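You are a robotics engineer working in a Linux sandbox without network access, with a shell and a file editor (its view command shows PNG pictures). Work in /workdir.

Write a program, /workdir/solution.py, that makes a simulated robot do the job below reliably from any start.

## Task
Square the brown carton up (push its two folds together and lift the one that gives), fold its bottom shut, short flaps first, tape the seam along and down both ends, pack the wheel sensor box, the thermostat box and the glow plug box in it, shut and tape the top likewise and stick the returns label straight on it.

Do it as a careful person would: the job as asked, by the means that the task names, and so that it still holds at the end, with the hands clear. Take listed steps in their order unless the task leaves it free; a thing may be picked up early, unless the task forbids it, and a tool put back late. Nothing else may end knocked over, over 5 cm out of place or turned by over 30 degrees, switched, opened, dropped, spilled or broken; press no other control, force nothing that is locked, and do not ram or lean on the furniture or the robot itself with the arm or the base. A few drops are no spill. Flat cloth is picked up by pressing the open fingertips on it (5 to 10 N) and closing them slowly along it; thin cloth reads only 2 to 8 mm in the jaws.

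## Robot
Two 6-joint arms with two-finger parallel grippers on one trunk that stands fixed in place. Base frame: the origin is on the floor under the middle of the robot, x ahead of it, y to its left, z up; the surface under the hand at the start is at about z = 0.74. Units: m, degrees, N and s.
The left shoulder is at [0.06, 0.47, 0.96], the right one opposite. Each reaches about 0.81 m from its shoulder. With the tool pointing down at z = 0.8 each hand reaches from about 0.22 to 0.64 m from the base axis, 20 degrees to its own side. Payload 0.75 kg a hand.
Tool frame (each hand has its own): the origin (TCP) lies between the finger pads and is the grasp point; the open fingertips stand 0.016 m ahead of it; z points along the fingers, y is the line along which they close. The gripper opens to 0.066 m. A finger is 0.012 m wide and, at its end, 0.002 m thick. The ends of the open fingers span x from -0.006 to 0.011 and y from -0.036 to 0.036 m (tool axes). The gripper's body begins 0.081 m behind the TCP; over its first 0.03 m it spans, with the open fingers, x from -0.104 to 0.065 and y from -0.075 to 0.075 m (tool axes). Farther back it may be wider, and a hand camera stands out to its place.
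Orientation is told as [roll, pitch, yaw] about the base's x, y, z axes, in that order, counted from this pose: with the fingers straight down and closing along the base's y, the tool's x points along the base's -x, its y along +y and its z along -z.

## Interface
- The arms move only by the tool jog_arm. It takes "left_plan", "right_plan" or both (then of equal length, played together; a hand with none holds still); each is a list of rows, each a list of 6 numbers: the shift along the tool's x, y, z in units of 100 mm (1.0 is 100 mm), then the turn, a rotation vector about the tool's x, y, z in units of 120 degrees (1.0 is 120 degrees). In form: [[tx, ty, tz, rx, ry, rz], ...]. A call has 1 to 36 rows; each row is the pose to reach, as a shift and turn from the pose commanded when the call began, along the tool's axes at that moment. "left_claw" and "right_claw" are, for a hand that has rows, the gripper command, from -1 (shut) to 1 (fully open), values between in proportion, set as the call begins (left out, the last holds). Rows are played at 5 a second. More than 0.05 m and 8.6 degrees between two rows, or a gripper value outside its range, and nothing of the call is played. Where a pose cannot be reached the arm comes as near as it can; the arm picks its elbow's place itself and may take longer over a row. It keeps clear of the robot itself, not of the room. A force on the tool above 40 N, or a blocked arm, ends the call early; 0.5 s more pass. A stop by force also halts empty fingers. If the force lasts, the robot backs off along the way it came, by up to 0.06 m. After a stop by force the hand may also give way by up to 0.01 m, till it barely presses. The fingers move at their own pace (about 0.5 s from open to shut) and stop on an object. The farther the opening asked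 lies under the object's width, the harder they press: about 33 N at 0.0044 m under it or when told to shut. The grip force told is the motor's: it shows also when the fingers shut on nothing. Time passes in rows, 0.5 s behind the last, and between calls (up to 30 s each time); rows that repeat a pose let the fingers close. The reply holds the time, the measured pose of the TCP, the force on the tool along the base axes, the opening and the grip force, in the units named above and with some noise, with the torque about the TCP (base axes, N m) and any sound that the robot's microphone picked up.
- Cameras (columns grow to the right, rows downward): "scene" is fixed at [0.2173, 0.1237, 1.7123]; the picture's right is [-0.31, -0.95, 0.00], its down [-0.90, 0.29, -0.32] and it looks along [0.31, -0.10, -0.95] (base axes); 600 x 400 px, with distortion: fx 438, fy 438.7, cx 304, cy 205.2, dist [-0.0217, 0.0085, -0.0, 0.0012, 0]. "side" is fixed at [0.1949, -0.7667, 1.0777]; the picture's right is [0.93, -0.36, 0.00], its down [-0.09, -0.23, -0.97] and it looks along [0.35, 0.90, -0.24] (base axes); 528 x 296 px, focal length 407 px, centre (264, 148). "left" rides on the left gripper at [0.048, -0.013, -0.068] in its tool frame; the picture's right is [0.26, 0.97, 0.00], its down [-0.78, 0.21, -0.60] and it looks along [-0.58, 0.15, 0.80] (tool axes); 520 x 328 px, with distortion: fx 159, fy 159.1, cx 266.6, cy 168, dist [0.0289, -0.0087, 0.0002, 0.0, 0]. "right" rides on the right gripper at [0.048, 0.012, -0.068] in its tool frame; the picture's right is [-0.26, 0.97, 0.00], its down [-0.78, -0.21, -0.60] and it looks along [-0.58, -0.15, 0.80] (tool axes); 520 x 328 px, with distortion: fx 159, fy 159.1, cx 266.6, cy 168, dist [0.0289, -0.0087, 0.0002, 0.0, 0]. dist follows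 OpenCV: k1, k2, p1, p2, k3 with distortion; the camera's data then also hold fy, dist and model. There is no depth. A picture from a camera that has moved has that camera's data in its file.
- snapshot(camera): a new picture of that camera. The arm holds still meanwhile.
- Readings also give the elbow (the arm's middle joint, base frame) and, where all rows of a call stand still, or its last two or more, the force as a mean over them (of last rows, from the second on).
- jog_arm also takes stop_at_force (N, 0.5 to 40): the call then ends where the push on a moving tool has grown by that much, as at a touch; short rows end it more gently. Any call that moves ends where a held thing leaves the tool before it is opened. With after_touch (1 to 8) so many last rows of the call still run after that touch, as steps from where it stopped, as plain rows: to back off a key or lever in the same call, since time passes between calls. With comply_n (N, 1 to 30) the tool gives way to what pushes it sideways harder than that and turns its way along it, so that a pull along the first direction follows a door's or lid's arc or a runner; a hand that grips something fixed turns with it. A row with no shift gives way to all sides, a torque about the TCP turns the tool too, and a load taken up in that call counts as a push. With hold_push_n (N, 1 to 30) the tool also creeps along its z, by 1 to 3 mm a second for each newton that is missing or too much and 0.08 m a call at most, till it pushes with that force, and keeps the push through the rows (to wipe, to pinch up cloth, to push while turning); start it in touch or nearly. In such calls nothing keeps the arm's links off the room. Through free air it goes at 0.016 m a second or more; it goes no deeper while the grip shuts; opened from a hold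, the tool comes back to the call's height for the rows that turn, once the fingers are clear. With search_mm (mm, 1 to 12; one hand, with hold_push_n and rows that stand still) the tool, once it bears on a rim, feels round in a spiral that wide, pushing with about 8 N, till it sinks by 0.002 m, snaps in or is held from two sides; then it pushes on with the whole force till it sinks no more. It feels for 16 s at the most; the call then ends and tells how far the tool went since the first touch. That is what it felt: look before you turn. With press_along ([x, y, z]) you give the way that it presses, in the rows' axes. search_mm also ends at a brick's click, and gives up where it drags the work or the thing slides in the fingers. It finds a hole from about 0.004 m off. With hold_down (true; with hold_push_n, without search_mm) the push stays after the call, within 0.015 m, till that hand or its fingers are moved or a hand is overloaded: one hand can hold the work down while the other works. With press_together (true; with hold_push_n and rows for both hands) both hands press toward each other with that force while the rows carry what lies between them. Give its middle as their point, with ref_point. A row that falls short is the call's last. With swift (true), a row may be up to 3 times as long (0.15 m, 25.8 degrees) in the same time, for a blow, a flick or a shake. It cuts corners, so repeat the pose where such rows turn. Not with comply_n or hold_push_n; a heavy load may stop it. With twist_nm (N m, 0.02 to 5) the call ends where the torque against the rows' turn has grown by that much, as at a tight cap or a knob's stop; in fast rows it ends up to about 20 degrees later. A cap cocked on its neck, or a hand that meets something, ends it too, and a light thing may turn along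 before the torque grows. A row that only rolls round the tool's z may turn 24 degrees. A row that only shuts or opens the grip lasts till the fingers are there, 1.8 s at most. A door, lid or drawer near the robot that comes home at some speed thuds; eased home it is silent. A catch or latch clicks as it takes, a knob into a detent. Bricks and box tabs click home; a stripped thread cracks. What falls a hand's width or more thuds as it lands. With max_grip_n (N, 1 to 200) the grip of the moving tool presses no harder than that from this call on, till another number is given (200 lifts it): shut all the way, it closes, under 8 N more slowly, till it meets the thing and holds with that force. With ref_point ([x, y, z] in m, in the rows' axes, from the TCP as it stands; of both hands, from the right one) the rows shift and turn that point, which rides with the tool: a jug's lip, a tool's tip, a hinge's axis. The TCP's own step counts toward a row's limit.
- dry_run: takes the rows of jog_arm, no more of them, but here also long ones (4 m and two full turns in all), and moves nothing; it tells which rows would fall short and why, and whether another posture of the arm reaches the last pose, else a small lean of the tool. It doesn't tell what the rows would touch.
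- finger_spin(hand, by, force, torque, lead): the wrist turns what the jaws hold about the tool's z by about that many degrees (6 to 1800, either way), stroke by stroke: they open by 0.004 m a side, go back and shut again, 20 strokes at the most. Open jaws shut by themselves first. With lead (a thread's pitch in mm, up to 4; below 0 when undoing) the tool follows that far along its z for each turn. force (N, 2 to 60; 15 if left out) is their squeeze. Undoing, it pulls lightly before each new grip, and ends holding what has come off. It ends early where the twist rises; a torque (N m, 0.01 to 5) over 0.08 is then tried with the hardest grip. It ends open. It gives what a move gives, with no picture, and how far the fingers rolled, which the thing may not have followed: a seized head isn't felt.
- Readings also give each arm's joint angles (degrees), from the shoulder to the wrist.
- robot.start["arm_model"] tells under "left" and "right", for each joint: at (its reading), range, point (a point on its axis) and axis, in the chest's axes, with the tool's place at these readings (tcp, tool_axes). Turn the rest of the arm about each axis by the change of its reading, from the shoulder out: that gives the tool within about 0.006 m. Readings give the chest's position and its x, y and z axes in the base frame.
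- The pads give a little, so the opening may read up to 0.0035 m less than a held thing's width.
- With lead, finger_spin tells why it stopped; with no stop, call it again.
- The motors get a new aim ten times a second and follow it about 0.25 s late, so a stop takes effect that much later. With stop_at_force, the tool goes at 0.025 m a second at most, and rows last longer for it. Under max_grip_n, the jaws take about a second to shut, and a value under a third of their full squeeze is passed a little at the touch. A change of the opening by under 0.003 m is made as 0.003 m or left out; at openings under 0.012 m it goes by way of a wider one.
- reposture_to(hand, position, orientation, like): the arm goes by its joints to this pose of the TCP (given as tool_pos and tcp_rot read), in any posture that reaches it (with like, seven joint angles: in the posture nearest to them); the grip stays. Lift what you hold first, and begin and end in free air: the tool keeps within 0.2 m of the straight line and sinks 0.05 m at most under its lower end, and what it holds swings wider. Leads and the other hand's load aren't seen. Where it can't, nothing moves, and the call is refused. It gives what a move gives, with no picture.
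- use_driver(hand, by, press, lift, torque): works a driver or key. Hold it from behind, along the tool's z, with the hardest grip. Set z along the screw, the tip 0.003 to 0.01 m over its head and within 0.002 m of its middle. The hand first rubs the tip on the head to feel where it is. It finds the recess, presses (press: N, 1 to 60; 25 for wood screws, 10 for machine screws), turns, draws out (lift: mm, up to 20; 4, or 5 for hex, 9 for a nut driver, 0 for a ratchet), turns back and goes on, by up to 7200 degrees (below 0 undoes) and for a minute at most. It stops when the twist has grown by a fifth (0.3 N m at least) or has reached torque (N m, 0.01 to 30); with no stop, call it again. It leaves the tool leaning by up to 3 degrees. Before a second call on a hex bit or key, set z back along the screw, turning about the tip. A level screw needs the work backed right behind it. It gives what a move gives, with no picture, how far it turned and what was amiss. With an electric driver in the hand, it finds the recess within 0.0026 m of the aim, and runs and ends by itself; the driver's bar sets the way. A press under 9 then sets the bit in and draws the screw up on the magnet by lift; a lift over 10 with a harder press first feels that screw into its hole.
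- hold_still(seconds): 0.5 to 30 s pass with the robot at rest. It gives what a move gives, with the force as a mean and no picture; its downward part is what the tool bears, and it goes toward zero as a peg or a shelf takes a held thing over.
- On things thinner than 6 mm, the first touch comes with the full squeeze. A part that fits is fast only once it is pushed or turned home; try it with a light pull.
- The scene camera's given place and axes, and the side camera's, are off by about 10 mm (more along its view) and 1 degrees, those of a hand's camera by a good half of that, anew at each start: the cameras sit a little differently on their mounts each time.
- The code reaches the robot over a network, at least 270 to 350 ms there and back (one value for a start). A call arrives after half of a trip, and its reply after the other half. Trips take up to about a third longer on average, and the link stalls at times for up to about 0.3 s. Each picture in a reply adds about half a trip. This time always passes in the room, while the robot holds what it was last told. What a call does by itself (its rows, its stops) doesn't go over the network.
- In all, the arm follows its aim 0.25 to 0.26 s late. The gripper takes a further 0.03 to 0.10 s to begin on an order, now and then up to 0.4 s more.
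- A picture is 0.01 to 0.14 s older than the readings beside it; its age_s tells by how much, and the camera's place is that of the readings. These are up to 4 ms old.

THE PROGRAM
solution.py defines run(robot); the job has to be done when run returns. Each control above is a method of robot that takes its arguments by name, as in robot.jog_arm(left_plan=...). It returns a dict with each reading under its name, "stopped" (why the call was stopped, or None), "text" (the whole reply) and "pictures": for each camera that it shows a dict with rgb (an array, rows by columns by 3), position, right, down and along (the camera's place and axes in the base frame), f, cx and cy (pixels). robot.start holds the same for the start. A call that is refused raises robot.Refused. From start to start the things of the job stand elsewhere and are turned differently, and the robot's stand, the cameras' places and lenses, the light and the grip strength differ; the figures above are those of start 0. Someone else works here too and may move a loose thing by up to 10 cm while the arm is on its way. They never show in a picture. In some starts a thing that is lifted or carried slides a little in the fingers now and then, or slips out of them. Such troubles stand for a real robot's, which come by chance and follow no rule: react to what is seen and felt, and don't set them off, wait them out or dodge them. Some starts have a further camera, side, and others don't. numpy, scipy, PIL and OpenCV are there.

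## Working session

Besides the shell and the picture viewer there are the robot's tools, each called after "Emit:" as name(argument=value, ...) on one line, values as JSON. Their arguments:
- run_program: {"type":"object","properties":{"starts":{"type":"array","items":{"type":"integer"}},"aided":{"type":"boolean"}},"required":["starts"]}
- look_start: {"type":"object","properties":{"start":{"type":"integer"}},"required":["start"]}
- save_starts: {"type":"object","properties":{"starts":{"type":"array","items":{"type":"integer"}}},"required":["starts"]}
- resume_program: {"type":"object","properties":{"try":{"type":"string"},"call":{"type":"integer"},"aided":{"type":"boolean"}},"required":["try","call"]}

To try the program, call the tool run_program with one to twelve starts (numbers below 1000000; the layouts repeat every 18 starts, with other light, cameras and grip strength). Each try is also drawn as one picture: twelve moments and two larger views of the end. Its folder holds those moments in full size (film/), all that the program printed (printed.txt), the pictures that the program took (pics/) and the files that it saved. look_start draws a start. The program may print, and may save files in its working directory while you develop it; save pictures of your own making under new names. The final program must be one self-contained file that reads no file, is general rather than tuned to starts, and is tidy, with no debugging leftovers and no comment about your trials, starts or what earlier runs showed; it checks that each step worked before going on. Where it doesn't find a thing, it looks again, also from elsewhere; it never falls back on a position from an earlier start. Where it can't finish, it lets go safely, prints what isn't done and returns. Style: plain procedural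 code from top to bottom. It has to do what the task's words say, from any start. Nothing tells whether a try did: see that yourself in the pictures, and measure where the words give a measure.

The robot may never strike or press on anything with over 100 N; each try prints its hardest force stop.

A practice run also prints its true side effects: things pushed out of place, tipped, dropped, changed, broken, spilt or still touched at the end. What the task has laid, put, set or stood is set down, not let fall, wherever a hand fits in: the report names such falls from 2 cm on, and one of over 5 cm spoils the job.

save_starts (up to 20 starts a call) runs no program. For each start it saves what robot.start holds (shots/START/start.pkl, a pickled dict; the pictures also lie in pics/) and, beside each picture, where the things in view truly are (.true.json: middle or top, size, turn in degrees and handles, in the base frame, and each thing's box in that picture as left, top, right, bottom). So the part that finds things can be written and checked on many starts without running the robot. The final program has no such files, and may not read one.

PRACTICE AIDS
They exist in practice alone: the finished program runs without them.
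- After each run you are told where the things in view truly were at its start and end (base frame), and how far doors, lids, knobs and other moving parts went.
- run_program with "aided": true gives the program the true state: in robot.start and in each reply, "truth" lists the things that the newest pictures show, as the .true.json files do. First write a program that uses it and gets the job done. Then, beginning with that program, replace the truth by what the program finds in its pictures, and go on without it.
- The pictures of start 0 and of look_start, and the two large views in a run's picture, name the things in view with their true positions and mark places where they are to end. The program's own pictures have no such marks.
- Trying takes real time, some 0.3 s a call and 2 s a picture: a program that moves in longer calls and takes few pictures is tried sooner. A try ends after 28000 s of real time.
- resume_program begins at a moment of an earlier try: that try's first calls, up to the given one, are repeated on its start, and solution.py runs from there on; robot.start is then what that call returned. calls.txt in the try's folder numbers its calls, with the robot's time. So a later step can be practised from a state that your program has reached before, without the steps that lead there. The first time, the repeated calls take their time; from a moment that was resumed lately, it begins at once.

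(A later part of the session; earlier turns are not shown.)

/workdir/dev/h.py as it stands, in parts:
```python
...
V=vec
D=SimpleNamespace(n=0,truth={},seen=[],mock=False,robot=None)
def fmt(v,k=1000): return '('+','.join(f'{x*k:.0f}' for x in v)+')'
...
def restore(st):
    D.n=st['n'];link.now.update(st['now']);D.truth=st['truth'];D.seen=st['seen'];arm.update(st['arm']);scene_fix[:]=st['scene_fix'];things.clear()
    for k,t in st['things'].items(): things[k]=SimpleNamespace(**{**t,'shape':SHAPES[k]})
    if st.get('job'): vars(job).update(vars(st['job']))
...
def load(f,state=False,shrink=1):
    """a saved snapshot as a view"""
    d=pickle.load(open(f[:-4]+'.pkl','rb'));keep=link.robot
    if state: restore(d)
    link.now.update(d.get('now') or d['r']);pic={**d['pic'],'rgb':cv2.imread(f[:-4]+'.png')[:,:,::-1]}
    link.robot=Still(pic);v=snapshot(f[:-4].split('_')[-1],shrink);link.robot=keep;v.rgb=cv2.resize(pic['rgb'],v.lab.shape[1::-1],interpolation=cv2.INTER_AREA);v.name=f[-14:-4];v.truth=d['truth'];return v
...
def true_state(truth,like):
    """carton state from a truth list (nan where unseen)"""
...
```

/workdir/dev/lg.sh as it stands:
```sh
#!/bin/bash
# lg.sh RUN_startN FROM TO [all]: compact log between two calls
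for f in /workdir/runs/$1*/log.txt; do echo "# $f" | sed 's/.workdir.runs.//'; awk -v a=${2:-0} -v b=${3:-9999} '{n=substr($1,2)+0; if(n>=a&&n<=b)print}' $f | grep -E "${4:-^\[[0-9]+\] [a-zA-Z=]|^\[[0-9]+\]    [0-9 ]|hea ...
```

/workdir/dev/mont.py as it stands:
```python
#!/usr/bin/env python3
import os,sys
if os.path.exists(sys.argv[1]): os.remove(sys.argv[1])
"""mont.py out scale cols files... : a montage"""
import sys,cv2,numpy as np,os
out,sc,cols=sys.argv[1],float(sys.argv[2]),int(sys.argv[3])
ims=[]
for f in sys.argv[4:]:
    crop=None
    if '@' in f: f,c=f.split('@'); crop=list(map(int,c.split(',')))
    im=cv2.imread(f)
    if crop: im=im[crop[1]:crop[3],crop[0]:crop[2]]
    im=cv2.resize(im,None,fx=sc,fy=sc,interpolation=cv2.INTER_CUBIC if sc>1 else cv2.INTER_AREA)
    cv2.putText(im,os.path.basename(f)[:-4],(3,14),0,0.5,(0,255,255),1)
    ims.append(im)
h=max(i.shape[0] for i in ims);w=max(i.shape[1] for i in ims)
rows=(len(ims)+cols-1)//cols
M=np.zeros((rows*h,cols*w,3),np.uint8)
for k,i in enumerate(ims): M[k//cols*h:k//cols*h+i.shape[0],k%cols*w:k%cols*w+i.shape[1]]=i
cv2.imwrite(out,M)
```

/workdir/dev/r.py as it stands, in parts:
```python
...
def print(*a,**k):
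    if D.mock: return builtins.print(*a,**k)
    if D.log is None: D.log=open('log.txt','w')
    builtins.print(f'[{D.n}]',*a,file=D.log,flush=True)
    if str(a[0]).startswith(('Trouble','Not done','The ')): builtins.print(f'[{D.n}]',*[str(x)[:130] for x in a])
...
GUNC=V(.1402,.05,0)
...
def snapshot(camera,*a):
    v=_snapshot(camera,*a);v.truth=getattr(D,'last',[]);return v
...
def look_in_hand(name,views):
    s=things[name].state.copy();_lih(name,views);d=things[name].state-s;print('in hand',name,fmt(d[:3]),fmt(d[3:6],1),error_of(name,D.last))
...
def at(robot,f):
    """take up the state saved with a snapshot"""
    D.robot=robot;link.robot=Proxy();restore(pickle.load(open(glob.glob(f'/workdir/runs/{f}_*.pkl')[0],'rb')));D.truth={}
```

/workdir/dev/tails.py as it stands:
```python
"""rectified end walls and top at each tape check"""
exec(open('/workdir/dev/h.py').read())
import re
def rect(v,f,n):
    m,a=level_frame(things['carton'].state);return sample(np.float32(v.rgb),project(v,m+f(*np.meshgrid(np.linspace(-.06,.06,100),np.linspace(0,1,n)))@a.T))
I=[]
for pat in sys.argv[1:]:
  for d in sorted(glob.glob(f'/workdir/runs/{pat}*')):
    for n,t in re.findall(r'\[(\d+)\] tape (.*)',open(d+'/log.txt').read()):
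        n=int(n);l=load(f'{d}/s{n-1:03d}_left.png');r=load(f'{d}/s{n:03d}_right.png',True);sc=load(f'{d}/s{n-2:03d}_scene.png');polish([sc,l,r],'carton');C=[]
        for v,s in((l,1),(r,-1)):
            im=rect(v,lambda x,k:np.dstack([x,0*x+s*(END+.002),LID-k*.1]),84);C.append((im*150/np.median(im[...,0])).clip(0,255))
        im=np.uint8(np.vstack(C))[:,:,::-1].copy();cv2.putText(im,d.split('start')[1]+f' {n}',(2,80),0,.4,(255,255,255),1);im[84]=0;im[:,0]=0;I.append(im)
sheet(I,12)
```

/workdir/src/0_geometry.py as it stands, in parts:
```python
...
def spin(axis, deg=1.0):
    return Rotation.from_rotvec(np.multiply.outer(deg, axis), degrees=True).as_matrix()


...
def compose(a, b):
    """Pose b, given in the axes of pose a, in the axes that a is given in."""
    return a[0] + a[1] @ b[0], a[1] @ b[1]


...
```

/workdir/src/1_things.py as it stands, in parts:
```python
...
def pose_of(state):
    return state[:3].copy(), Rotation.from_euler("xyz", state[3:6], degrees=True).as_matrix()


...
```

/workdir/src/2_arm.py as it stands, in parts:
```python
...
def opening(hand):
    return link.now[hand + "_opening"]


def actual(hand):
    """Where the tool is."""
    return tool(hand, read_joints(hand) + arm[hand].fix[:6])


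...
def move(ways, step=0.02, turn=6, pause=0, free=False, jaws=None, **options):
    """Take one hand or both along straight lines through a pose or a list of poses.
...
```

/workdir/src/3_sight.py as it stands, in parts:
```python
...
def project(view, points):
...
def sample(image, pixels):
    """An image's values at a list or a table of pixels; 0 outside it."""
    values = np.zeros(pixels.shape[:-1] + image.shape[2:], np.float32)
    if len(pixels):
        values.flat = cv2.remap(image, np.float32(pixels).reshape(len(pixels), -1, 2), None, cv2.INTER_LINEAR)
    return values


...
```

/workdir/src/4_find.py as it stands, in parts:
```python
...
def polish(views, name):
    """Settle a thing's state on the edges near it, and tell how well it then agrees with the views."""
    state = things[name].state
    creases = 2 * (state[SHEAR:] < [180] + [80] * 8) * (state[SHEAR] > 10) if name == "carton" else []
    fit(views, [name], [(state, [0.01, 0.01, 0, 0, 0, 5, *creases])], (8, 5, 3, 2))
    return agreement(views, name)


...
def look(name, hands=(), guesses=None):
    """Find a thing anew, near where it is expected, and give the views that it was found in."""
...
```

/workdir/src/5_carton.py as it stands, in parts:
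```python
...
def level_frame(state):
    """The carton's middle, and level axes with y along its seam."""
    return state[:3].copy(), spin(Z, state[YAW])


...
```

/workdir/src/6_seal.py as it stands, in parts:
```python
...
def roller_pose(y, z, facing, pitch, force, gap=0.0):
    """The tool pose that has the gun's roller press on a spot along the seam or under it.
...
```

View /workdir/runs/083_start44/film.png

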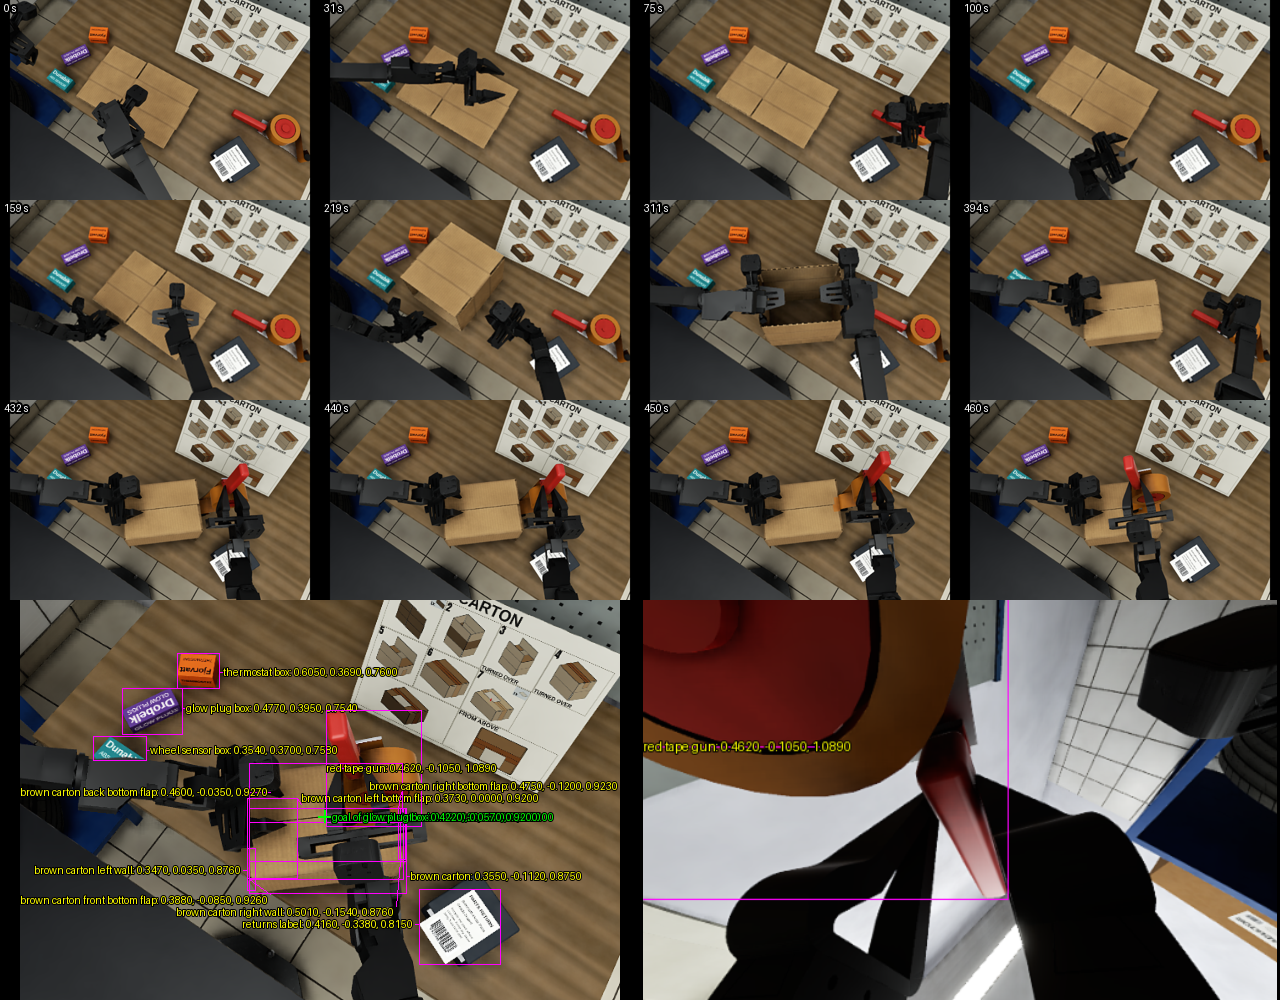

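```bash
cd /workdir; cat > /tmp/gf.py <<'E'
import pickle,glob
for d in sorted(glob.glob('/workdir/runs/07[5-8]*')+glob.glob('/workdir/runs/083*')):
    try: f=open(d+'/calls.pkl','rb')
    except: continue
    L=[]
    while 1:
        try: n,name,st,k,r=pickle.load(f)
        except EOFError: break
        if ('draw_tape' in st or '083' in d) and 'right_finger_force' in r: L.append((n,r['right_finger_force'],r['right_opening']))
    if L: print(d[-12:],[ (a,b,round(c*1000,1)) for a,b,c in L[1:14:3]])
E
python3 /tmp/gf.py; cat dev/cl.py
```

```text
/083_start44 [(165, 32.9, 21.7), (171, 33.3, 21.7), (177, 33.5, 23.0), (183, 33.0, 23.5), (189, 33.0, 21.7)]
"""cl.py RUN from to: joint readings and tool positions per call"""
import sys,pickle,glob,numpy as np
f=open(glob.glob(f'/workdir/runs/{sys.argv[1]}*/calls.pkl')[0],'rb')
g=lambda v,k=1:'('+','.join(f'{x*k:.0f}' for x in v)+')'
while f.peek(1):
    n,name,st,k,r=pickle.load(f)
    if int(sys.argv[2])<=n<=int(sys.argv[3]):
        print(n,st[-25:],*[f"{h[0]} q={g(np.delete(r[h+'_joint angles'],2))} p={g(r[h+'_tool_pos'],1000)} F={g(r[h+'_contact_force'])} M={g(r[h+'_moment'],10)} o={r[h+'_opening']*1000:.0f}" for h in('left','right') if len(sys.argv)>4 or h+'_plan' in k or k.get('hand')==h])
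```

```bash
cd /workdir && ls runs/078_start39 | grep -v "^s[0-9]"; head -c 600 runs/078_start39/calls.txt; echo; bash dev/lg.sh 078_start39 150 215 . | cut -c1-150 | head -70
```

```text
calls.txt
cp_1.pkl
cp_2.pkl
cp_3.pkl
cp_4.pkl
film
film.png
log.txt
pics
printed.txt
solution.py
1 2.1 s jog_arm
2 7.5 s jog_arm
3 7.8 s snapshot
4 20.8 s jog_arm
5 21.1 s snapshot
6 25.5 s jog_arm
7 25.9 s snapshot
8 28.0 s jog_arm
9 28.4 s snapshot
10 31.8 s jog_arm
11 33.1 s reposture_to
12 36.0 s jog_arm
13 36.4 s snapshot
14 39.6 s jog_arm
15 41.0 s reposture_to
16 44.4 s jog_arm
17 44.7 s snapshot
18 48.5 s jog_arm
19 48.8 s snapshot
20 51.1 s jog_arm
21 51.5 s snapshot
22 59.8 s jog_arm
23 61.0 s jog_arm
24 61.3 s snapshot
25 63.7 s jog_arm
26 64.0 s snapshot
27 68.5 s jog_arm
28 70.7 s jog_arm
29 71.1 s snapshot
30 75.6 s jog_arm
31 76.0 s snapshot
32 78.3 s jog_arm
33 78.6 s snap
# 078_start39/log.txt
[150] gun rs 0.83 (588,-426,769) 83 | true-est (-5,-6,0) yaw -1 tilt 0
[151] . seal:187>take_gun:90 rF=(4,1,2) o=49.3
[152] . seal:187>take_gun:91>grip:354>set_jaws:348 rF=(5,2,4) o=22.1
[153] . seal:187>take_gun:95>swing:168 rF=(10,3,-7) o=21.8
[154] . seal:187>take_gun:95>swing:165
[155] . seal:187>take_gun:95>swing:168 rF=(9,1,-8) o=21.8
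[156] . seal:187>take_gun:97>swing:168 rF=(0,-1,-10) o=21.8
[157] . seal:188>draw_tape:138>travel:341>swing:168 rF=(-9,-4,-5) o=21.8
[159] carton sl 0.80 (416,-60,877) 0 180 40 87 0/-1/1/1 | true (417,-65,875) 0 179 39 88 93/90/90/90 0/?/-3/13
[160] in hand gun (1,-0,33) (-0,10,-0) (581,-215,1091) -117 | true-est (-2,-5,1) yaw 0 tilt 100
[161] . seal:188>draw_tape:140>roll:132 rF=(9,3,-6) o=21.8
[164] . seal:188>draw_tape:146 lF=(-0,1,-4) o=47.4
[165] . seal:188>draw_tape:147 lF=(-10,5,-1) o=0.0
[166] . seal:188>draw_tape:148 lF=(2,2,16) o=0.0
[168] . seal:188>draw_tape:149>roll:132 rF=(1,-14,-4) o=21.8
[169] . seal:188>draw_tape:150>roll:132 rF=(-2,5,-1) o=22.4
[170] . seal:188>draw_tape:151>roll:132 rF=(-0,-12,-3) o=22.7
[171] . seal:188>draw_tape:152 rF=(-2,2,-5) o=22.1 right hand out of reach, approached as far as the arm can: row 28 (row 28: the arm can't take that 
[171] raised at seal:188>draw_tape:152
[171] Trouble while shutting and taping the bottom: a move fell short.
[172] . back_off:47>withdraw:333 lF=(-0,0,-3) o=0.0
[173] . back_off:49>put_gun_back:106>travel:341>swing:168 rF=(1,0,-0) o=22.1
[174] . back_off:49>put_gun_back:107>swing:168 rF=(2,1,5) o=22.1
[175] . back_off:49>put_gun_back:109>swing:168 rF=(-7,-0,0) o=21.8
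[176] . back_off:49>put_gun_back:109>swing:165
[177] . back_off:49>put_gun_back:109>swing:168 rF=(-12,-2,1) o=21.8
[178] . back_off:49>put_gun_back:112>set_jaws:348 rF=(-6,-1,3) o=44.8
[179] . back_off:49>put_gun_back:113 rF=(-2,-0,-5) o=44.8
[181] gun rs 0.84 (586,-426,769) 83 | true-est (-5,-6,0) yaw -1 tilt 0
[181] wheel sensor r FAIL (535,294,758) -60 | true-est (5,-6,0) yaw -1 tilt 0
[182] . seal:183>clear_away:22>rest:376>travel:341>swing:168 lF=(4,-2,3) o=0.0
[183] . seal:183>clear_away:22>rest:376>travel:341>swing:168 rF=(5,1,3) o=44.8
[184] gun s 0.88 (588,-425,769) 84 | true-est (-7,-7,0) yaw -2 tilt 0
[185] scan (416,-60,877) 0 180 40 87 90/90/50/46 0/-1/1/1 | true (424,-62,876) 0 180 39 88
[186] . seal:186>fold_long_flaps:55>set_jaws:348 lF=(5,-1,2) o=48.6
[187] . seal:186>fold_long_flaps:56>set_jaws:348 rF=(5,1,2) o=0.0
[188] . seal:186>fold_long_flaps:57>approach:118>travel:341>swing:168 lF=(-6,5,-2) o=48.6
[189] . seal:186>fold_long_flaps:57>approach:118>travel:341>swing:168 rF=(-2,-7,-2) o=0.0
[192] carton slr 0.56 (424,-57,877) 0 180 40 86 90/90/50/48 0/-1/1/1 | true (424,-62,876) 0 180 39 88 93/90/90/90 0/0/1/1
[193] . seal:186>fold_long_flaps:57 lF=(-0,-0,7) o=48.3 rF=(-0,2,7) o=0.0
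[194] . seal:186>fold_long_flaps:59 lF=(-2,2,12) o=48.3
[195] . seal:186>fold_long_flaps:60 rF=(3,8,0) o=0.0
[196] . seal:187>take_gun:88>approach:118>set_jaws:348 rF=(3,6,-1) o=50.6
[197] . seal:187>take_gun:88>approach:118>travel:341>swing:168 rF=(-12,-2,1) o=50.6
[199] gun rs 0.83 (586,-426,769) 83 | true-est (-5,-6,0) yaw -1 tilt 0
[200] . seal:187>take_gun:90 rF=(4,1,2) o=50.6
[201] . seal:187>take_gun:91>grip:354>set_jaws:348 rF=(5,0,6) o=21.8
[202] . seal:187>take_gun:95>swing:168 rF=(10,1,-5) o=21.8
[203] . seal:187>take_gun:95>swing:165
[204] . seal:187>take_gun:95>swing:168 rF=(8,2,-7) o=21.8
[205] . seal:187>take_gun:97>swing:168 rF=(-1,0,-9) o=21.8
[206] . seal:188>draw_tape:138>travel:341>swing:168 rF=(-10,-3,-5) o=21.8
[208] carton sl 0.84 (424,-57,877) 0 180 40 87 0/-1/1/1 | true (423,-62,876) 0 180 39 88 93/90/90/90 0/?/1/1
[209] in hand gun (-2,0,53) (0,17,-0) (577,-222,1086) -127 | true-est (1,-4,-1) yaw -1 tilt 108
[210] . seal:188>draw_tape:140>roll:132 rF=(10,3,-6) o=21.8
[214] . seal:188>draw_tape:147 lF=(-10,6,-0) o=0.0
[215] . seal:188>draw_tape:148 lF=(2,3,17) o=0.0
```

```bash
cd /workdir && cat > dev/e_wall.py <<'E'
def rp(y,z,facing,pitch,force,gap=0.,pry=0):
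    p,R=roller_pose(y,z,facing,pitch,force,gap);a=level_frame(things['carton'].state)[1]
    return p,spin(a[:,0],-pry*np.sign(facing))@R
def roll(*stops,cams=('scene',),**o):
    link.heard='';move({"right": [rp(*s) for s in stops]}, step=0.006, turn=2, **o)
    m,a=level_frame(things['carton'].state);M=V(*link.now['right_moment'])@a;T=[]
    for c in cams: snapshot(c);T+=D.last
    s=true_state(T,things['carton'].state);g=compose(actual('right'),pose_of(things['gun'].state));t={x['name']:x for x in T}.get('red tape gun')
    c=compose(rp(*stops[-1]),pose_of(things['gun'].state))
    print('R',fmt(stops[-1][:2]),stops[-1][2:],'M',fmt(M,100),'roller',fmt((g[0]-m)@a-Z*LID),'arm',fmt((c[0]-g[0])@a),'gun',t and fmt((t['centre']-g[0]-g[1]@GUNC)@a),t and t['tilt'],'c',fmt((s[:3]-m)@a),'o',opening('right'),link.now['right_finger_force'],link.heard,'.')
E
cat > solution.py <<'E'
exec(open('/workdir/dev/r.py').read());exec(open('/workdir/dev/e_wall.py').read())
def run(robot):
    at(robot,'078_start39/s160');end=END+BOARD/2;tail=.058
    look_in_hand('gun',look('carton',['left']))
    roll((-end,0,-90,95,0,.025),(-end,-tail-.004,-90,95,0,.015),(-end,-tail,-90,95,0,.009),free=True)
    for P in(0,4,8,12,16,20,25):
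        roll((-end,-tail,-90,95,0,.009),(-end,-tail,-90,95,5,0,P))
        roll((-end,-tail+.03,-90,95,5,0,P))
        if link.heard: break
        roll((-end,-tail+.03,-90,95,0,.009))
    roll((-end,0,-90,95,5,0,P))
    roll((-end,0,-80,92,0,.003),(-end,0,-40,88,0,.005),(-end+.012,0,0,85,0,.004),(-end+.014,0,0,85,15),(-.03,0,0,80,15),cams=('scene','left','right'))
E
```

```text
(no output)
```

Emit:
resume_program(try="078_start39", call=160, aided=true)

```text
start 39: the program ran to its end; ended at 462 s after 34 calls; force stops 0; side effects: returns carton back bottom is still touched; returns carton front bottom is still touched; returns gun is still touched; picture: runs/084_start39/film.png
truly, at the start (base frame, m): brown carton middle [0.342, 0.123, 0.742], turned -70.0 degrees; wheel sensor box middle [0.54, 0.288, 0.758], turned -61.0 degrees; brown carton inside top [0.3, 0.108, 0.828], turned -70.0 degrees; thermostat box middle [0.281, 0.35, 0.76], turned -110.0 degrees; glow plug box middle [0.497, 0.391, 0.754], turned 172.0 degrees; returns label middle [0.278, -0.364, 0.815], turned -80.0 degrees; brown carton back bottom flap middle [0.311, -0.069, 0.752], turned to 0.0 degrees (shut 90.0, open 0.0); brown carton front bottom flap middle [0.254, 0.091, 0.742], turned to 0.0 degrees (shut 90.0, open 0.0); brown carton left bottom flap middle [0.246, 0.126, 0.749], turned to 0.0 degrees (shut 90.0, open 0.0); brown carton back wall middle [0.399, -0.037, 0.752], turned to 178.0 degrees (shut 90.0, open 0.0); brown carton right bottom flap middle [0.326, -0.1, 0.745], turned to -0.0 degrees (shut 90.0, open 0.0); brown carton left wall middle [0.331, 0.156, 0.749], turned to 2.0 degrees (shut 90.0, open 0.0); brown carton right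 wall middle [0.411, -0.07, 0.745], turned to 2.0 degrees (shut 90.0, open 0.0); brown carton back top flap middle [0.488, -0.006, 0.752], turned to 0.0 degrees (shut 90.0, open 0.0); brown carton front top flap middle [0.431, 0.154, 0.742], turned to 0.0 degrees (shut 90.0, open 0.0); brown carton left top flap middle [0.415, 0.186, 0.749], turned to 0.0 degrees (shut 90.0, open 0.0)
truly, at the end (base frame, m): brown carton middle [0.347, -0.117, 0.875], turned -51.0 degrees; wheel sensor box middle [0.54, 0.288, 0.758], turned -61.0 degrees; brown carton inside top [0.414, -0.063, 0.92], turned -51.0 degrees; thermostat box middle [0.281, 0.35, 0.76], turned -110.0 degrees; glow plug box middle [0.497, 0.391, 0.754], turned 172.0 degrees; returns label middle [0.278, -0.364, 0.815], turned -80.0 degrees; brown carton left bottom flap middle [0.366, -0.005, 0.92], turned to 93.0 degrees (shut 90.0, open 0.0); brown carton back bottom flap middle [0.453, -0.04, 0.926], turned to 90.3 degrees (shut 90.0, open 0.0); brown carton left wall middle [0.341, 0.03, 0.875], turned to 87.7 degrees (shut 90.0, open 0.0); red tape gun middle [0.473, -0.136, 1.08], turned -49.0 degrees; brown carton front bottom flap middle [0.38, -0.09, 0.926], turned to 90.1 degrees (shut 90.0, open 0.0); brown carton back wall middle [0.487, -0.013, 0.876], turned to 92.3 degrees (shut 90.0, open 0.0); brown carton right bottom flap middle [0.467, -0.125, 0.922], turned to 90.0 degrees (shut 90.0, open 0.0); brown carton left top flap middle [0.341, 0.031, 0.786], turned to -0.0 degrees (shut 90.0, open 0.0); brown carton back top flap middle [0.489, -0.011, 0.783], turned to -2.7 degrees (shut 90.0, open 0.0); brown carton right wall middle [0.493, -0.16, 0.875], turned to 87.7 degrees (shut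 90.0, open 0.0)
truly, parts that move: brown carton back bottom flap turns from 90 (shut) to 0 (open) degrees: 0 at the start, 0 to 90.3 on the way, 90.3 at the end; brown carton front bottom flap turns from 90 (shut) to 0 (open) degrees: 0 at the start, 0 to 90.1 on the way, 90.1 at the end; brown carton left bottom flap turns from 90 (shut) to 0 (open) degrees: 0 at the start, 0 to 152.6 on the way, 93 at the end; brown carton back wall turns from 90 (shut) to 0 (open) degrees: 178 at the start, 46 to 178 on the way, 92.3 at the end; brown carton right bottom flap turns from 90 (shut) to 0 (open) degrees: -0 at the start, -0.4 to 146.9 on the way, 90 at the end; brown carton left wall turns from 90 (shut) to 0 (open) degrees: 2 at the start, 2 to 134 on the way, 87.7 at the end; brown carton right wall turns from 90 (shut) to 0 (open) degrees: 2 at the start, 2 to 134 on the way, 87.7 at the end; brown carton back top flap turns from 90 (shut) to 0 (open) degrees: 0 at the start, -3 to 0.7 on the way, -2.7 at the end
```

```bash
cd /workdir && bash dev/lg.sh 084 0 9999 '^\[[0-9]+\] (R|in hand|look)'
```

```text
# 084_start39/log.txt
[162] carton sl 0.80 (416,-60,877) 0 180 40 87 0/-1/1/1 | true (417,-65,875) 0 179 39 88 93/90/90/90 0/?/-3/13
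[163] in hand gun (0,-0,34) (-0,10,-0) (581,-214,1091) -118 | true-est (-2,-6,1) yaw 1 tilt 100
[165] R (-124,-58) (-90, 95, 0, 0.009) M (6,-13,11) roller (-1,-147,-61) arm (1,3,3) gun (-6,-3,1) 90 c (-2,-5,-2) o 0.0218 22.8 .
[167] R (-124,-58) (-90, 95, 5, 0, 0) M (-60,-9,7) roller (-2,-128,-55) arm (2,14,1) gun (-5,-6,1) 90 c (-2,-5,-2) o 0.0224 23.0 .
[169] R (-124,-28) (-90, 95, 5, 0, 0) M (-49,-13,7) roller (-1,-125,-26) arm (1,11,3) gun (-5,-6,2) 91 c (-2,-5,-1) o 0.0227 22.7 .
[171] R (-124,-28) (-90, 95, 0, 0.009) M (-2,8,-4) roller (2,-145,-27) arm (-2,0,-1) gun (-5,-4,-0) 92 c (-2,-5,-1) o 0.0218 23.4 .
[173] R (-124,-58) (-90, 95, 5, 0, 4) M (-71,3,-2) roller (2,-115,-49) arm (-1,13,-0) gun (-5,-9,-1) 92 c (-2,-5,-1) o 0.0237 23.9 .
[175] R (-124,-28) (-90, 95, 5, 0, 4) M (-47,-14,12) roller (-0,-113,-22) arm (1,11,3) gun (-4,-10,-1) 92 c (-2,-5,-1) o 0.0237 23.1 .
[177] R (-124,-28) (-90, 95, 0, 0.009) M (13,-11,9) roller (2,-144,-27) arm (-2,-0,-1) gun (-4,-3,-4) 93 c (-2,-5,-1) o 0.0218 23.0 .
[179] R (-124,-58) (-90, 95, 5, 0, 8) M (-75,16,-14) roller (0,-106,-45) arm (-0,15,3) gun (-4,-11,-5) 93 c (-2,-5,-1) o 0.0246 23.1 .
[181] R (-124,-28) (-90, 95, 5, 0, 8) M (-61,-13,9) roller (-0,-103,-18) arm (0,13,5) gun (-4,-12,-4) 93 c (-2,-5,-1) o 0.025 22.6 .
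[183] R (-124,-28) (-90, 95, 0, 0.009) M (14,-9,9) roller (1,-144,-28) arm (-1,-0,-0) gun (-4,-3,-9) 94 c (-2,-5,-1) o 0.0218 22.7 .
[185] R (-124,-58) (-90, 95, 5, 0, 12) M (-87,9,-21) roller (-1,-96,-40) arm (1,17,4) gun (-3,-13,-10) 94 c (-2,-5,-1) o 0.0256 23.1 .
[187] R (-124,-28) (-90, 95, 5, 0, 12) M (-73,-17,4) roller (-0,-95,-12) arm (0,16,6) gun (-3,-14,-9) 93 c (-2,-5,-1) o 0.0256 23.6 heard: rip .
[189] R (-124,0) (-90, 95, 5, 0, 12) M (-75,-8,8) roller (-0,-95,15) arm (0,15,6) gun (-4,-14,-9) 93 c (-2,-5,-1) o 0.0256 22.6 heard: rip .
[194] R (-30,0) (0, 80, 15) M (-108,9,4) roller (6,-56,5) arm (-5,25,-8) gun (-6,-26,-2) 89 c (-2,-5,-1) o 0.0282 23.1 heard: ripheard: rip .
```

```bash
cd /workdir; for r in 078_start39 078_start44 078_start32; do grep -h "heard" runs/$r/log.txt | sed 's/ *\. seal:[0-9]*>//; s/>roll:132//; s/rF=([^)]*)//; s/heard: //; s/rip/r/g; s/, //g; s/draw_tape//' | tr '\n' ';'; echo; done
```

```text
[162]:142  o=21.8 rr;[163]:142  o=21.8 rr;[167]:149  o=21.8 rrrr;[171]:152  o=22.1 right hand out of reachapproached as far as the arm can: row 28 (row 28: the arm can't take that pose from this posture; short by 0.023 m and 1.0 degrees) snap;[211]:142  o=21.8 rr;[212]:142  o=21.8 r;[213]:146 lF=(-0,0,-4) o=48.6 r;[216]:149  o=21.8 rrrr;[219]:151  o=23.0 snap;
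[161]:142  o=21.7 rr;[162]:142  o=21.7 r;[163]:146 lF=(0,0,-6) o=48.3 r;[166]:149  o=21.7 rrrr;[168]:150  o=22.5 rr;[169]:151  o=22.2 snap;[348]:142  o=21.7 rrr;[349]:142  o=21.7 rr;[353]:149  o=21.7 rrrr;[355]:150  o=22.0 r;[356]:151  o=22.2 snap;
grep: runs/078_start32/log.txt: No such file or directory
```

```bash
cd /workdir && ls -d runs/07[5-8]*; python3 dev/tails.py 075 076 077 078
```

```text
runs/075_start0
runs/076_start0
runs/077_start21
runs/077_start25
runs/077_start26
runs/077_start32
runs/078_start24
runs/078_start27
runs/078_start29
runs/078_start39
runs/078_start43
runs/078_start44
```

View /workdir/v/a.png

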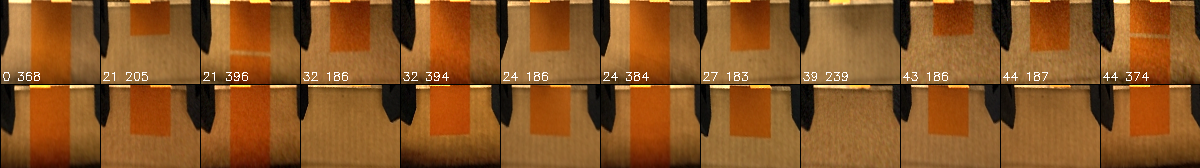

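```bash
cd /workdir && cat > /tmp/tc.py <<'E'
exec(open('/workdir/dev/h.py').read())
import re
def red(v,pts):
    m,a=level_frame(things['carton'].state);P=project(v,m+pts@a.T);L=sample(v.lab,P).mean(1);return L[:,1]/(L[:,0]+16),sample(v.free,P).min(1)
for d in sorted(glob.glob('/workdir/runs/07[678]*')):
    for n,t in re.findall(r'\[(\d+)\] tape (.*)',open(d+'/log.txt').read()):
        n=int(n);l=load(f'{d}/s{n-1:03d}_left.png');r=load(f'{d}/s{n:03d}_right.png',True);sc=load(f'{d}/s{n-2:03d}_scene.png');polish([sc,l,r],'carton');o=[]
        for v,line in((l,np.linspace((0,END,LID-.008),(0,END,LID-.035),8)),(r,np.linspace((0,-END,LID-.008),(0,-END,LID-.035),8)),(sc,np.linspace((0,-.112,LID),(0,.112,LID),30)),(l,np.linspace((0,0,LID),(0,.112,LID),15)),(r,np.linspace((0,0,LID),(0,-.112,LID),15))):
            c,f=red(v,line[:,None]+np.outer([-.014,-.01,.01,.014],X));s,g=red(v,line[:,None]+np.outer([-.039,-.035,.035,.039],X));k=np.minimum(f,g)>.5;e=(c-s)[k]
            o.append(f'{k.mean():.1f}:'+(f'{e.min():.2f}..{e.max():.2f}' if k.any() else '-'))
        print(d[-2:],n,*o)
E
python3 /tmp/tc.py
```

```text
t0 368 1.0:0.43..0.47 0.9:0.45..0.53 0.6:0.30..0.42 1.0:0.15..0.31 1.0:0.41..0.43
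21 205 1.0:0.45..0.52 1.0:0.45..0.49 0.5:0.31..0.39 1.0:0.33..0.36 1.0:0.42..0.44
21 396 0.6:0.46..0.48 1.0:0.41..0.47 0.6:0.31..0.40 1.0:0.31..0.38 1.0:0.41..0.45
32 186 1.0:0.44..0.55 0.1:0.01..0.01 0.5:0.35..0.41 1.0:0.24..0.37 0.9:0.42..0.44
32 394 0.9:0.43..0.50 0.2:0.45..0.46 0.5:0.34..0.42 1.0:0.27..0.38 0.9:0.41..0.44
24 186 1.0:0.43..0.49 1.0:0.43..0.47 0.6:0.27..0.38 1.0:0.23..0.36 1.0:0.43..0.44
24 384 1.0:0.42..0.46 0.8:0.44..0.50 0.6:0.27..0.39 1.0:0.23..0.37 1.0:0.43..0.45
27 183 1.0:0.45..0.49 1.0:0.46..0.57 0.7:0.27..0.33 1.0:0.24..0.37 1.0:0.41..0.43
39 239 1.0:-0.01..0.03 1.0:-0.02..0.06 0.6:0.30..0.41 1.0:0.30..0.37 1.0:0.41..0.44
43 186 1.0:0.46..0.56 1.0:0.44..0.52 0.6:0.31..0.37 1.0:0.33..0.38 1.0:0.42..0.44
44 187 1.0:0.44..0.50 0.6:-0.01..0.02 0.7:0.29..0.34 1.0:0.28..0.35 1.0:0.40..0.43
44 374 1.0:0.42..0.50 1.0:0.45..0.48 0.6:0.31..0.35 1.0:0.27..0.39 1.0:0.40..0.44
```

```bash
cd /workdir && cat dev/boxes.py; bash dev/lg.sh 078_start27 225 330 | grep -v "carton s" | cut -c1-140
```

```text
exec(open('/workdir/dev/h.py').read())
import re
for pat in sys.argv[1:]:
  for d in sorted(glob.glob(f'/workdir/runs/{pat}*')):
    L=[]
    for n in re.findall(r'\[(\d+)\] look \w+ ?\w* box l ',open(d+'/log.txt').read()):
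        st=pickle.load(open(f'{d}/s{int(n):03d}_left.pkl','rb'));s=true_state(st['truth'],st['things']['carton']['state']);m,a=level_frame(s);T={t['name']:t for t in st['truth']}
        L.append(' '.join(fmt(((T[b]['centre']-m)@a)[:2]) for b in BOXES if b in T and norm(T[b]['centre']-m)<.12))
    if L: print(d[-10:],' | '.join(L))
# 078_start27/log.txt
[241] == cp 6 t=648
[244] wheel sensor s 0.79 (598,384,758) -8 | true-est (-3,-1,0) yaw 0 tilt 0
[248] wheel sensor sl 0.85 (597,384,758) -8 | true-est (-2,-1,0) yaw 0 tilt 0
[255] in hand wheel sensor (0,1,2) (-0,3,0) (380,-29,978) -53 | true-est (-1,0,1) yaw 0 tilt 17
[259] wheel sensor l 0.64 (415,-78,765) -53 | true-est (-8,6,-0) yaw -0 tilt 0
[259] == cp 7 t=694
[261] glow plug s 0.86 (599,282,754) -27 | true-est (-3,-0,0) yaw 0 tilt 0
[264] glow plug sl 0.87 (599,283,754) -27 | true-est (-3,-1,0) yaw 0 tilt 0
[271] in hand glow plug (2,0,-1) (-0,-1,-0) (430,10,982) -53 | true-est (-0,0,0) yaw 0 tilt 17
[275] glow plug l 0.84 (470,-27,761) -53 | true-est (-2,-2,-0) yaw -0 tilt 0
[275] == cp 8 t=728
[282] thermostat s 0.85 (484,370,760) 30 | true-est (-3,-1,0) yaw 0 tilt 0
[286] thermostat ls 0.85 (482,370,760) 30 | true-est (-1,-1,0) yaw 0 tilt 0
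[293] in hand thermostat (-0,0,4) (-0,0,0) (408,-10,973) -54 | true-est (-3,-0,1) yaw -0 tilt 0
[297] thermostat l 0.60 (433,-45,767) -54 | true-est (-3,-1,-0) yaw -0 tilt 0
[297] == cp 9 t=781
[311] scan (432,-49,792) 0 360 37 88 90/86/-1/0 | true (429,-49,792) 0 360 37 88 90/83/1/0
[311] == cp 10 t=824
[329] gun rs 0.85 (626,-402,769) 83 | true-est (-2,-0,0) yaw -0 tilt 0
```

```bash
cd /workdir && sed -i 's/box l /box l 0/' dev/boxes.py && sed -i "s/^        st=pickle.load/        if not os.path.exists(f'{d}\/s{int(n):03d}_left.pkl'): continue\n        st=pickle.load/" dev/boxes.py && python3 dev/boxes.py 075 077 078; python3 dev/mont.py v/a.png 0.8 3 runs/078_start27/s259_left.png runs/078_start27/s275_left.png runs/078_start27/s297_left.png
```

```text
075_start0 (-37,-1) | (-39,-0) (36,-0) | (-60,-3) (63,-5) (5,0)
77_start21 (-36,1) | (-43,-2) (40,1) | (-56,-1) (59,0) (4,3)
77_start32 (-39,3) | (-44,3) (40,1) | (-59,4) (63,-0) (3,-3)
78_start24 (-36,1) | (-44,-3) (38,7) | (-53,-2) (58,4) (4,1)
78_start27 (-36,-2) | (-43,-3) (39,-3) | (-60,-7) (61,-8) (3,1)
78_start43 (-34,-3) | (-43,-4) (40,-2) | (-54,-4) (58,-5) (5,2)
78_start44 (-37,0) | (-50,-2) (39,-2) | (-54,-1) (59,-5) (5,-1)
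```

View /workdir/v/a.png

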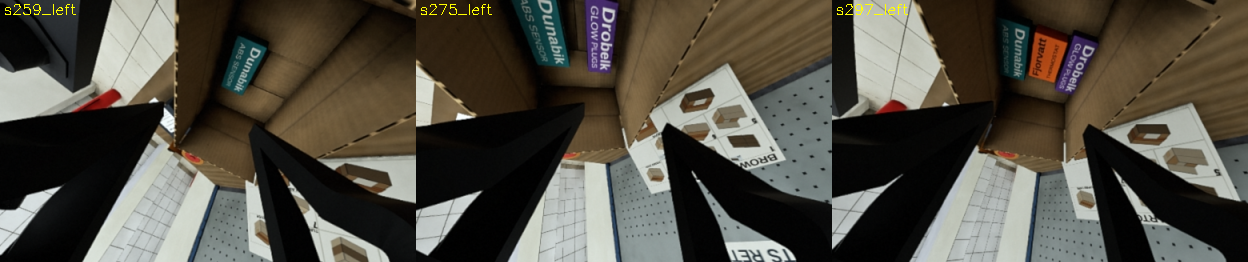

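```bash
cd /workdir && for r in 076_start0 077_start21 077_start32 078_start44; do bash dev/lg.sh $r 0 999 | tail -3 | head -2| cut -c1-150; done; cat dev/mock.py; python3 - <<'E'
import pickle
L=pickle.load(open('/workdir/dev/layouts.pkl','rb'))
print(type(L), list(L[0].keys()) if isinstance(L[0],dict) else L[0])
E
```

```text
[402] label ls 0.83 (398,-88,845) -53 | true-est (3,-1,0) yaw 0 tilt 0
[402] == cp 12 t=1067
[414] label rs FAIL (285,-374,815) 14 | true-est (80,-25,-20) yaw -6 tilt 75
[414] raised at stick_label:151>take_label:132>approach:104>look:55
[428] label ls 0.86 (396,-84,845) -53 | true-est (1,-2,0) yaw -0 tilt 0
[428] == cp 12 t=1084
[408] label sl 0.91 (400,-77,845) -53 | true-est (-1,-1,1) yaw 0 tilt 0
[408] == cp 12 t=1075
"""kinematic stand-in for the robot: finds refused rows, reach and joint-limit trouble. usage: mock.py layout..."""
exec(open('/workdir/dev/r.py').read())
class Mock:
    class Refused(Exception): pass
    def __init__(s):
        s.cmd={k:(V(.35,.3*SIDE[k],1),pointing(0,90)) for k in SIDE};s.q={k:postures(k,s.cmd[k])[0] for k in SIDE};s.o={k:.066 for k in SIDE};s.t=0;s.start=s.reply();s.said={}
        for k in SIDE: s.cmd[k]=aim_for(k,s.q[k],np.zeros(6))
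    def reply(s):
        r=dict(time_s=s.t,stopped=None,text='time_s\nheard: rip snap')
        for k in SIDE:
            p,R=tool(k,s.q[k]);r.update({k+'_tool_pos':p,k+'_tcp_rot':Rotation.from_matrix(R@DOWN).as_euler('xyz',degrees=True),k+'_contact_force':V(0,0,0),k+'_moment':V(0,0,0),k+'_opening':s.o[k],k+'_joint angles':np.insert(s.q[k],2,0)})
        return r
    def say(s,what,k,val,*a):
        key=(stack(),what,k)
        if key not in s.said or val<s.said[key][0]: s.said[key]=(val,*a)
    def follow(s,k,c):
        q=posture_near(k,c,s.q[k])
        if (q<LOW).any() or (q>HIGH).any(): s.say('joint limit',k,0,q.round())
        if np.abs(q-s.q[k]).max()>35: s.say('jump',k,0,s.q[k].round(),q.round())
        lo,hi=[2*q-posture_near(k,aim_for(k,q,np.ones(6)*e),q) for e in(1,-1)]
        s.q[k]=np.clip(s.q[k],lo,hi)
    def check(s,ks):
        keep={k:arm[k].q for k in SIDE}
        for k in SIDE: arm[k].q=s.q[k]
        for k in ks:
            for n,g in zip(gapnames(),gaps(k,meant_joints(k)[None],s.o[k])[0]):
                travelling='travel' in stack()
                if g<(-.002 if travelling else -1 if n.startswith(('carton','label')) else -.016 if n.startswith('bench') else 0): s.say(n.rstrip('0123456789'),k,round(g,3))
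        for k in SIDE: arm[k].q=keep[k]
    def jog_arm(s,**a):
        ks=[k for k in SIDE if k+'_plan' in a];c0=dict(s.cmd)
        for i in range(len(a[ks[0]+'_plan'])):
            for k in ks:
                if k+'_claw' in a: s.o[k]=(a[k+'_claw']+1)*.033
                p0,R0=c0[k];r=a[k+'_plan'][i]
                c=(p0+R0@V(*r[:3])/10,R0@spin(V(*r[3:])*120))
                if norm(c[0]-s.cmd[k][0])>.05 or norm(turn_between(c[1],s.cmd[k][1]))>8.6: raise s.Refused('long row')
                s.cmd[k]=c;s.follow(k,c)
            s.t+=.2
            if i%2==0: s.check(ks)
        s.t+=.85
        return s.reply()
    def reposture_to(s,hand,position,orientation,like):
        s.cmd[hand]=(V(*position),Rotation.from_euler('xyz',orientation,degrees=True).as_matrix()@DOWN);s.q[hand]=np.delete(like,2);s.follow(hand,s.cmd[hand]);s.t+=2;return s.reply()
    def hold_still(s,seconds): s.t+=seconds;return s.reply()
def snapshot(camera,*a): return SimpleNamespace(camera=camera)
def in_view(v,n): return 1
def fit(*a): pass
def agreement(*a): return 1
def look_in_hand(*a): pass
def scan_flaps(*a): pass
def tape_share(*a): return 1
def locate(views,name,guesses,*a):
    s=things[name].state
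    s[:]=LAY.pop(name) if name in LAY else min(guesses,key=lambda g:abs(g-s).sum());return True
def grip(hands,force,least,most):
    for k in hands: D.robot.o[k]=link.now[k+'_opening']=max(0,(least+most)/2)
D.mock=True
ALL=pickle.load(open('/workdir/dev/layouts.pkl','rb'));FRESH=copy.deepcopy((arm,job))
QUIET=('fold_long','other'),('take_label','feeder'),('draw_tape','other'),('pin_lower','bench'),('_gun','bench'),('_gun','gun'),('take_box','box'),('pack:','box')
for i in sys.argv[1:]:
    LAY=dict(ALL[int(i)]);a,j=copy.deepcopy(FRESH);arm.update(a);vars(job).update(vars(j));D.n=0;m=Mock();t=time.process_time()
    print('--- layout',i);go(m,tries=1)
    for k,v in m.said.items():
        if 'travel' in k[0] or not any(a in k[0] and k[1].endswith(b) for a,b in QUIET): print('  ',*k,*v)
    print(f'calls {D.n} robot {m.t:.0f}s cpu {time.process_time()-t:.0f}s')
<class 'dict'> ['carton', 'gun', 'label', 'leaflet', 'wheel sensor box', 'glow plug box', 'thermostat box']
```

```bash
cd /workdir && bash dev/lg.sh 077_start21 397 999 . | cut -c1-210; ls runs/077_start21/s4*.png
```

```text
# 077_start21/log.txt
[397] . stick_label:150>rest:356>travel:325>swing:167 lF=(5,-1,2) o=65.7
[398] label s 0.86 (283,-362,815) 11 | true-est (-4,-2,0) yaw -1 tilt 0
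[399] . stick_label:151>take_label:132>approach:103>set_jaws:332 rF=(-13,-7,-0) o=29.7
[400] . stick_label:151>take_label:132>approach:103>travel:325>swing:167 rF=(4,-1,1) o=29.7
[402] label sr 0.88 (282,-363,815) 11 | true-est (-3,-1,0) yaw -1 tilt 0
[403] . stick_label:151>take_label:133 rF=(4,-2,2) o=29.7
[404] . stick_label:151>take_label:134 rF=(6,-3,-6) o=29.7
[405] . stick_label:151>take_label:135>grip:337>set_jaws:332 rF=(3,-2,-8) o=5.4
[405] raised at stick_label:151>take_label:135>grip:340
[405] Trouble while sticking the label on: the right hand got no proper grip.
[406] . back_off:47>withdraw:317 rF=(6,-2,-7) o=0.0
[407] . stick_label:150>rest:356>travel:325>swing:167 lF=(1,-0,-4) o=65.7
[408] label s 0.69 (285,-374,815) 14 | true-est (-11,7,33) yaw 0 tilt 26
[409] . stick_label:151>take_label:132>approach:103>set_jaws:332 rF=(4,-3,-7) o=30.0
[410] . stick_label:151>take_label:132>approach:103>travel:325>swing:167 rF=(-5,4,4) o=30.0
[411] . stick_label:151>take_label:132>approach:103>travel:325>swing:164
[412] . stick_label:151>take_label:132>approach:103>travel:325>swing:167 rF=(-5,3,4) o=30.0
[414] label sr FAIL (285,-374,815) 14 | true-est (80,-25,-20) yaw -6 tilt 75
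[414] label rs FAIL (285,-374,815) 14 | true-est (80,-25,-20) yaw -6 tilt 75
[414] raised at stick_label:151>take_label:132>approach:104>look:55
[414] Trouble while sticking the label on: the label is not seen where it should be.
runs/077_start21/s401_scene.png
runs/077_start21/s402_right.png
runs/077_start21/s408_scene.png
runs/077_start21/s413_scene.png
runs/077_start21/s414_right.png
```

```bash
cd /workdir && cat > /tmp/lf.py <<'E'
exec(open('/workdir/dev/h.py').read())
import re
for d in sorted(glob.glob('/workdir/runs/07[678]*')):
    o=[]
    for n in re.findall(r'\[(\d+)\] in hand gun',open(d+'/log.txt').read()):
        restore(pickle.load(open(f'{d}/s{int(n):03d}_right.pkl','rb')));m,a=level_frame(things['carton'].state);p,R=actual('left')
        o.append(n+fmt((p+R@V(.006,0,.016)-m)@a-Z*LID)+f"{opening('left')*1000:.0f}")
    print(d[-2:],*o)
E
python3 /tmp/lf.py; bash dev/lg.sh 078_start27 311 345 . | cut -c1-170 | head -30; python3 dev/mont.py v/a.png 0.8 3 runs/078_start27/s309_scene.png@100,0,600,330 runs/078_start27/s310_left.png runs/078_start27/s311_right.png
```

```text
t0 340(4,66,2)48
21 177(18,64,-0)48 368(3,67,1)48
25
26
32 158(19,60,2)48 366(2,67,2)48
24 158(18,63,2)48 356(0,66,2)47
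27 155(20,64,1)48 339(-36,54,24)47 381(-51,43,24)47
29
39 160(21,61,0)48 209(0,66,1)48
43 158(14,62,1)48 354(2,65,2)48
44 159(15,63,1)48 346(0,63,2)48
# 078_start27/log.txt
[311] carton slr 0.76 (432,-49,792) 0 360 37 88 93/93/-1/0 | true (429,-49,792) 0 360 37 88 90/83/1/0
[311] scan (432,-49,792) 0 360 37 88 90/86/-1/0 | true (429,-49,792) 0 360 37 88 90/83/1/0
[311] == cp 10 t=824
[312] . seal:186>fold_long_flaps:55>set_jaws:348 lF=(3,-5,-2) o=48.1
[313] . seal:186>fold_long_flaps:56>set_jaws:348 rF=(3,2,-4) o=0.0
[314] . seal:186>fold_long_flaps:57>approach:118>travel:341>swing:168 lF=(-7,7,-1) o=48.1
[315] . seal:186>fold_long_flaps:57>approach:118>travel:341>swing:168 rF=(6,6,-2) o=0.0
[316] . seal:186>fold_long_flaps:57>approach:118>travel:341>swing:165
[317] . seal:186>fold_long_flaps:57>approach:118>travel:341>swing:168 rF=(2,7,-3) o=0.0
[320] carton slr 0.79 (431,-49,792) 0 360 38 88 90/86/-1/0 | true (429,-49,792) 0 360 37 88 90/83/1/0
[321] . seal:186>fold_long_flaps:57 lF=(-1,9,23) o=46.7 rF=(0,-0,3) o=0.0
[322] . seal:186>fold_long_flaps:59 lF=(-2,8,27) o=46.7
[323] . seal:186>fold_long_flaps:60 rF=(4,7,-2) o=0.0
[324] . seal:187>take_gun:88>approach:118>set_jaws:348 rF=(2,6,-1) o=49.8
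[325] . seal:187>take_gun:88>approach:118>travel:341>swing:168 rF=(-4,-4,1) o=49.8
[326] . seal:187>take_gun:88>approach:118>travel:341>swing:165
[327] . seal:187>take_gun:88>approach:118>travel:341>swing:168 rF=(-14,-3,0) o=49.8
[329] gun rs 0.85 (626,-402,769) 83 | true-est (-2,-0,0) yaw -0 tilt 0
[330] . seal:187>take_gun:90 rF=(1,0,2) o=49.8
[331] . seal:187>take_gun:91>grip:354>set_jaws:348 rF=(-6,-0,3) o=21.8
[332] . seal:187>take_gun:95>swing:168 rF=(9,3,-7) o=21.8
[333] . seal:187>take_gun:95>swing:165
[334] . seal:187>take_gun:95>swing:168 rF=(8,1,-8) o=21.8
[335] . seal:187>take_gun:97>swing:168 rF=(0,-1,-10) o=21.8
[336] . seal:188>draw_tape:138>travel:341>swing:168 rF=(-7,-3,-2) o=21.8
[338] carton sl 0.65 (455,-30,792) 0 360 30 88 90/90/90/90 | true (453,-30,793) 0 360 31 88 90/83/-7/26
[339] in hand gun (-2,-0,4) (-0,2,-0) (569,-227,1010) -66 | true-est (-3,1,2) yaw -2 tilt 91
[340] . seal:188>draw_tape:140>roll:132 rF=(6,3,-10) o=21.8
[341] . seal:188>draw_tape:142>roll:132 rF=(-5,-6,-1) o=21.8
```

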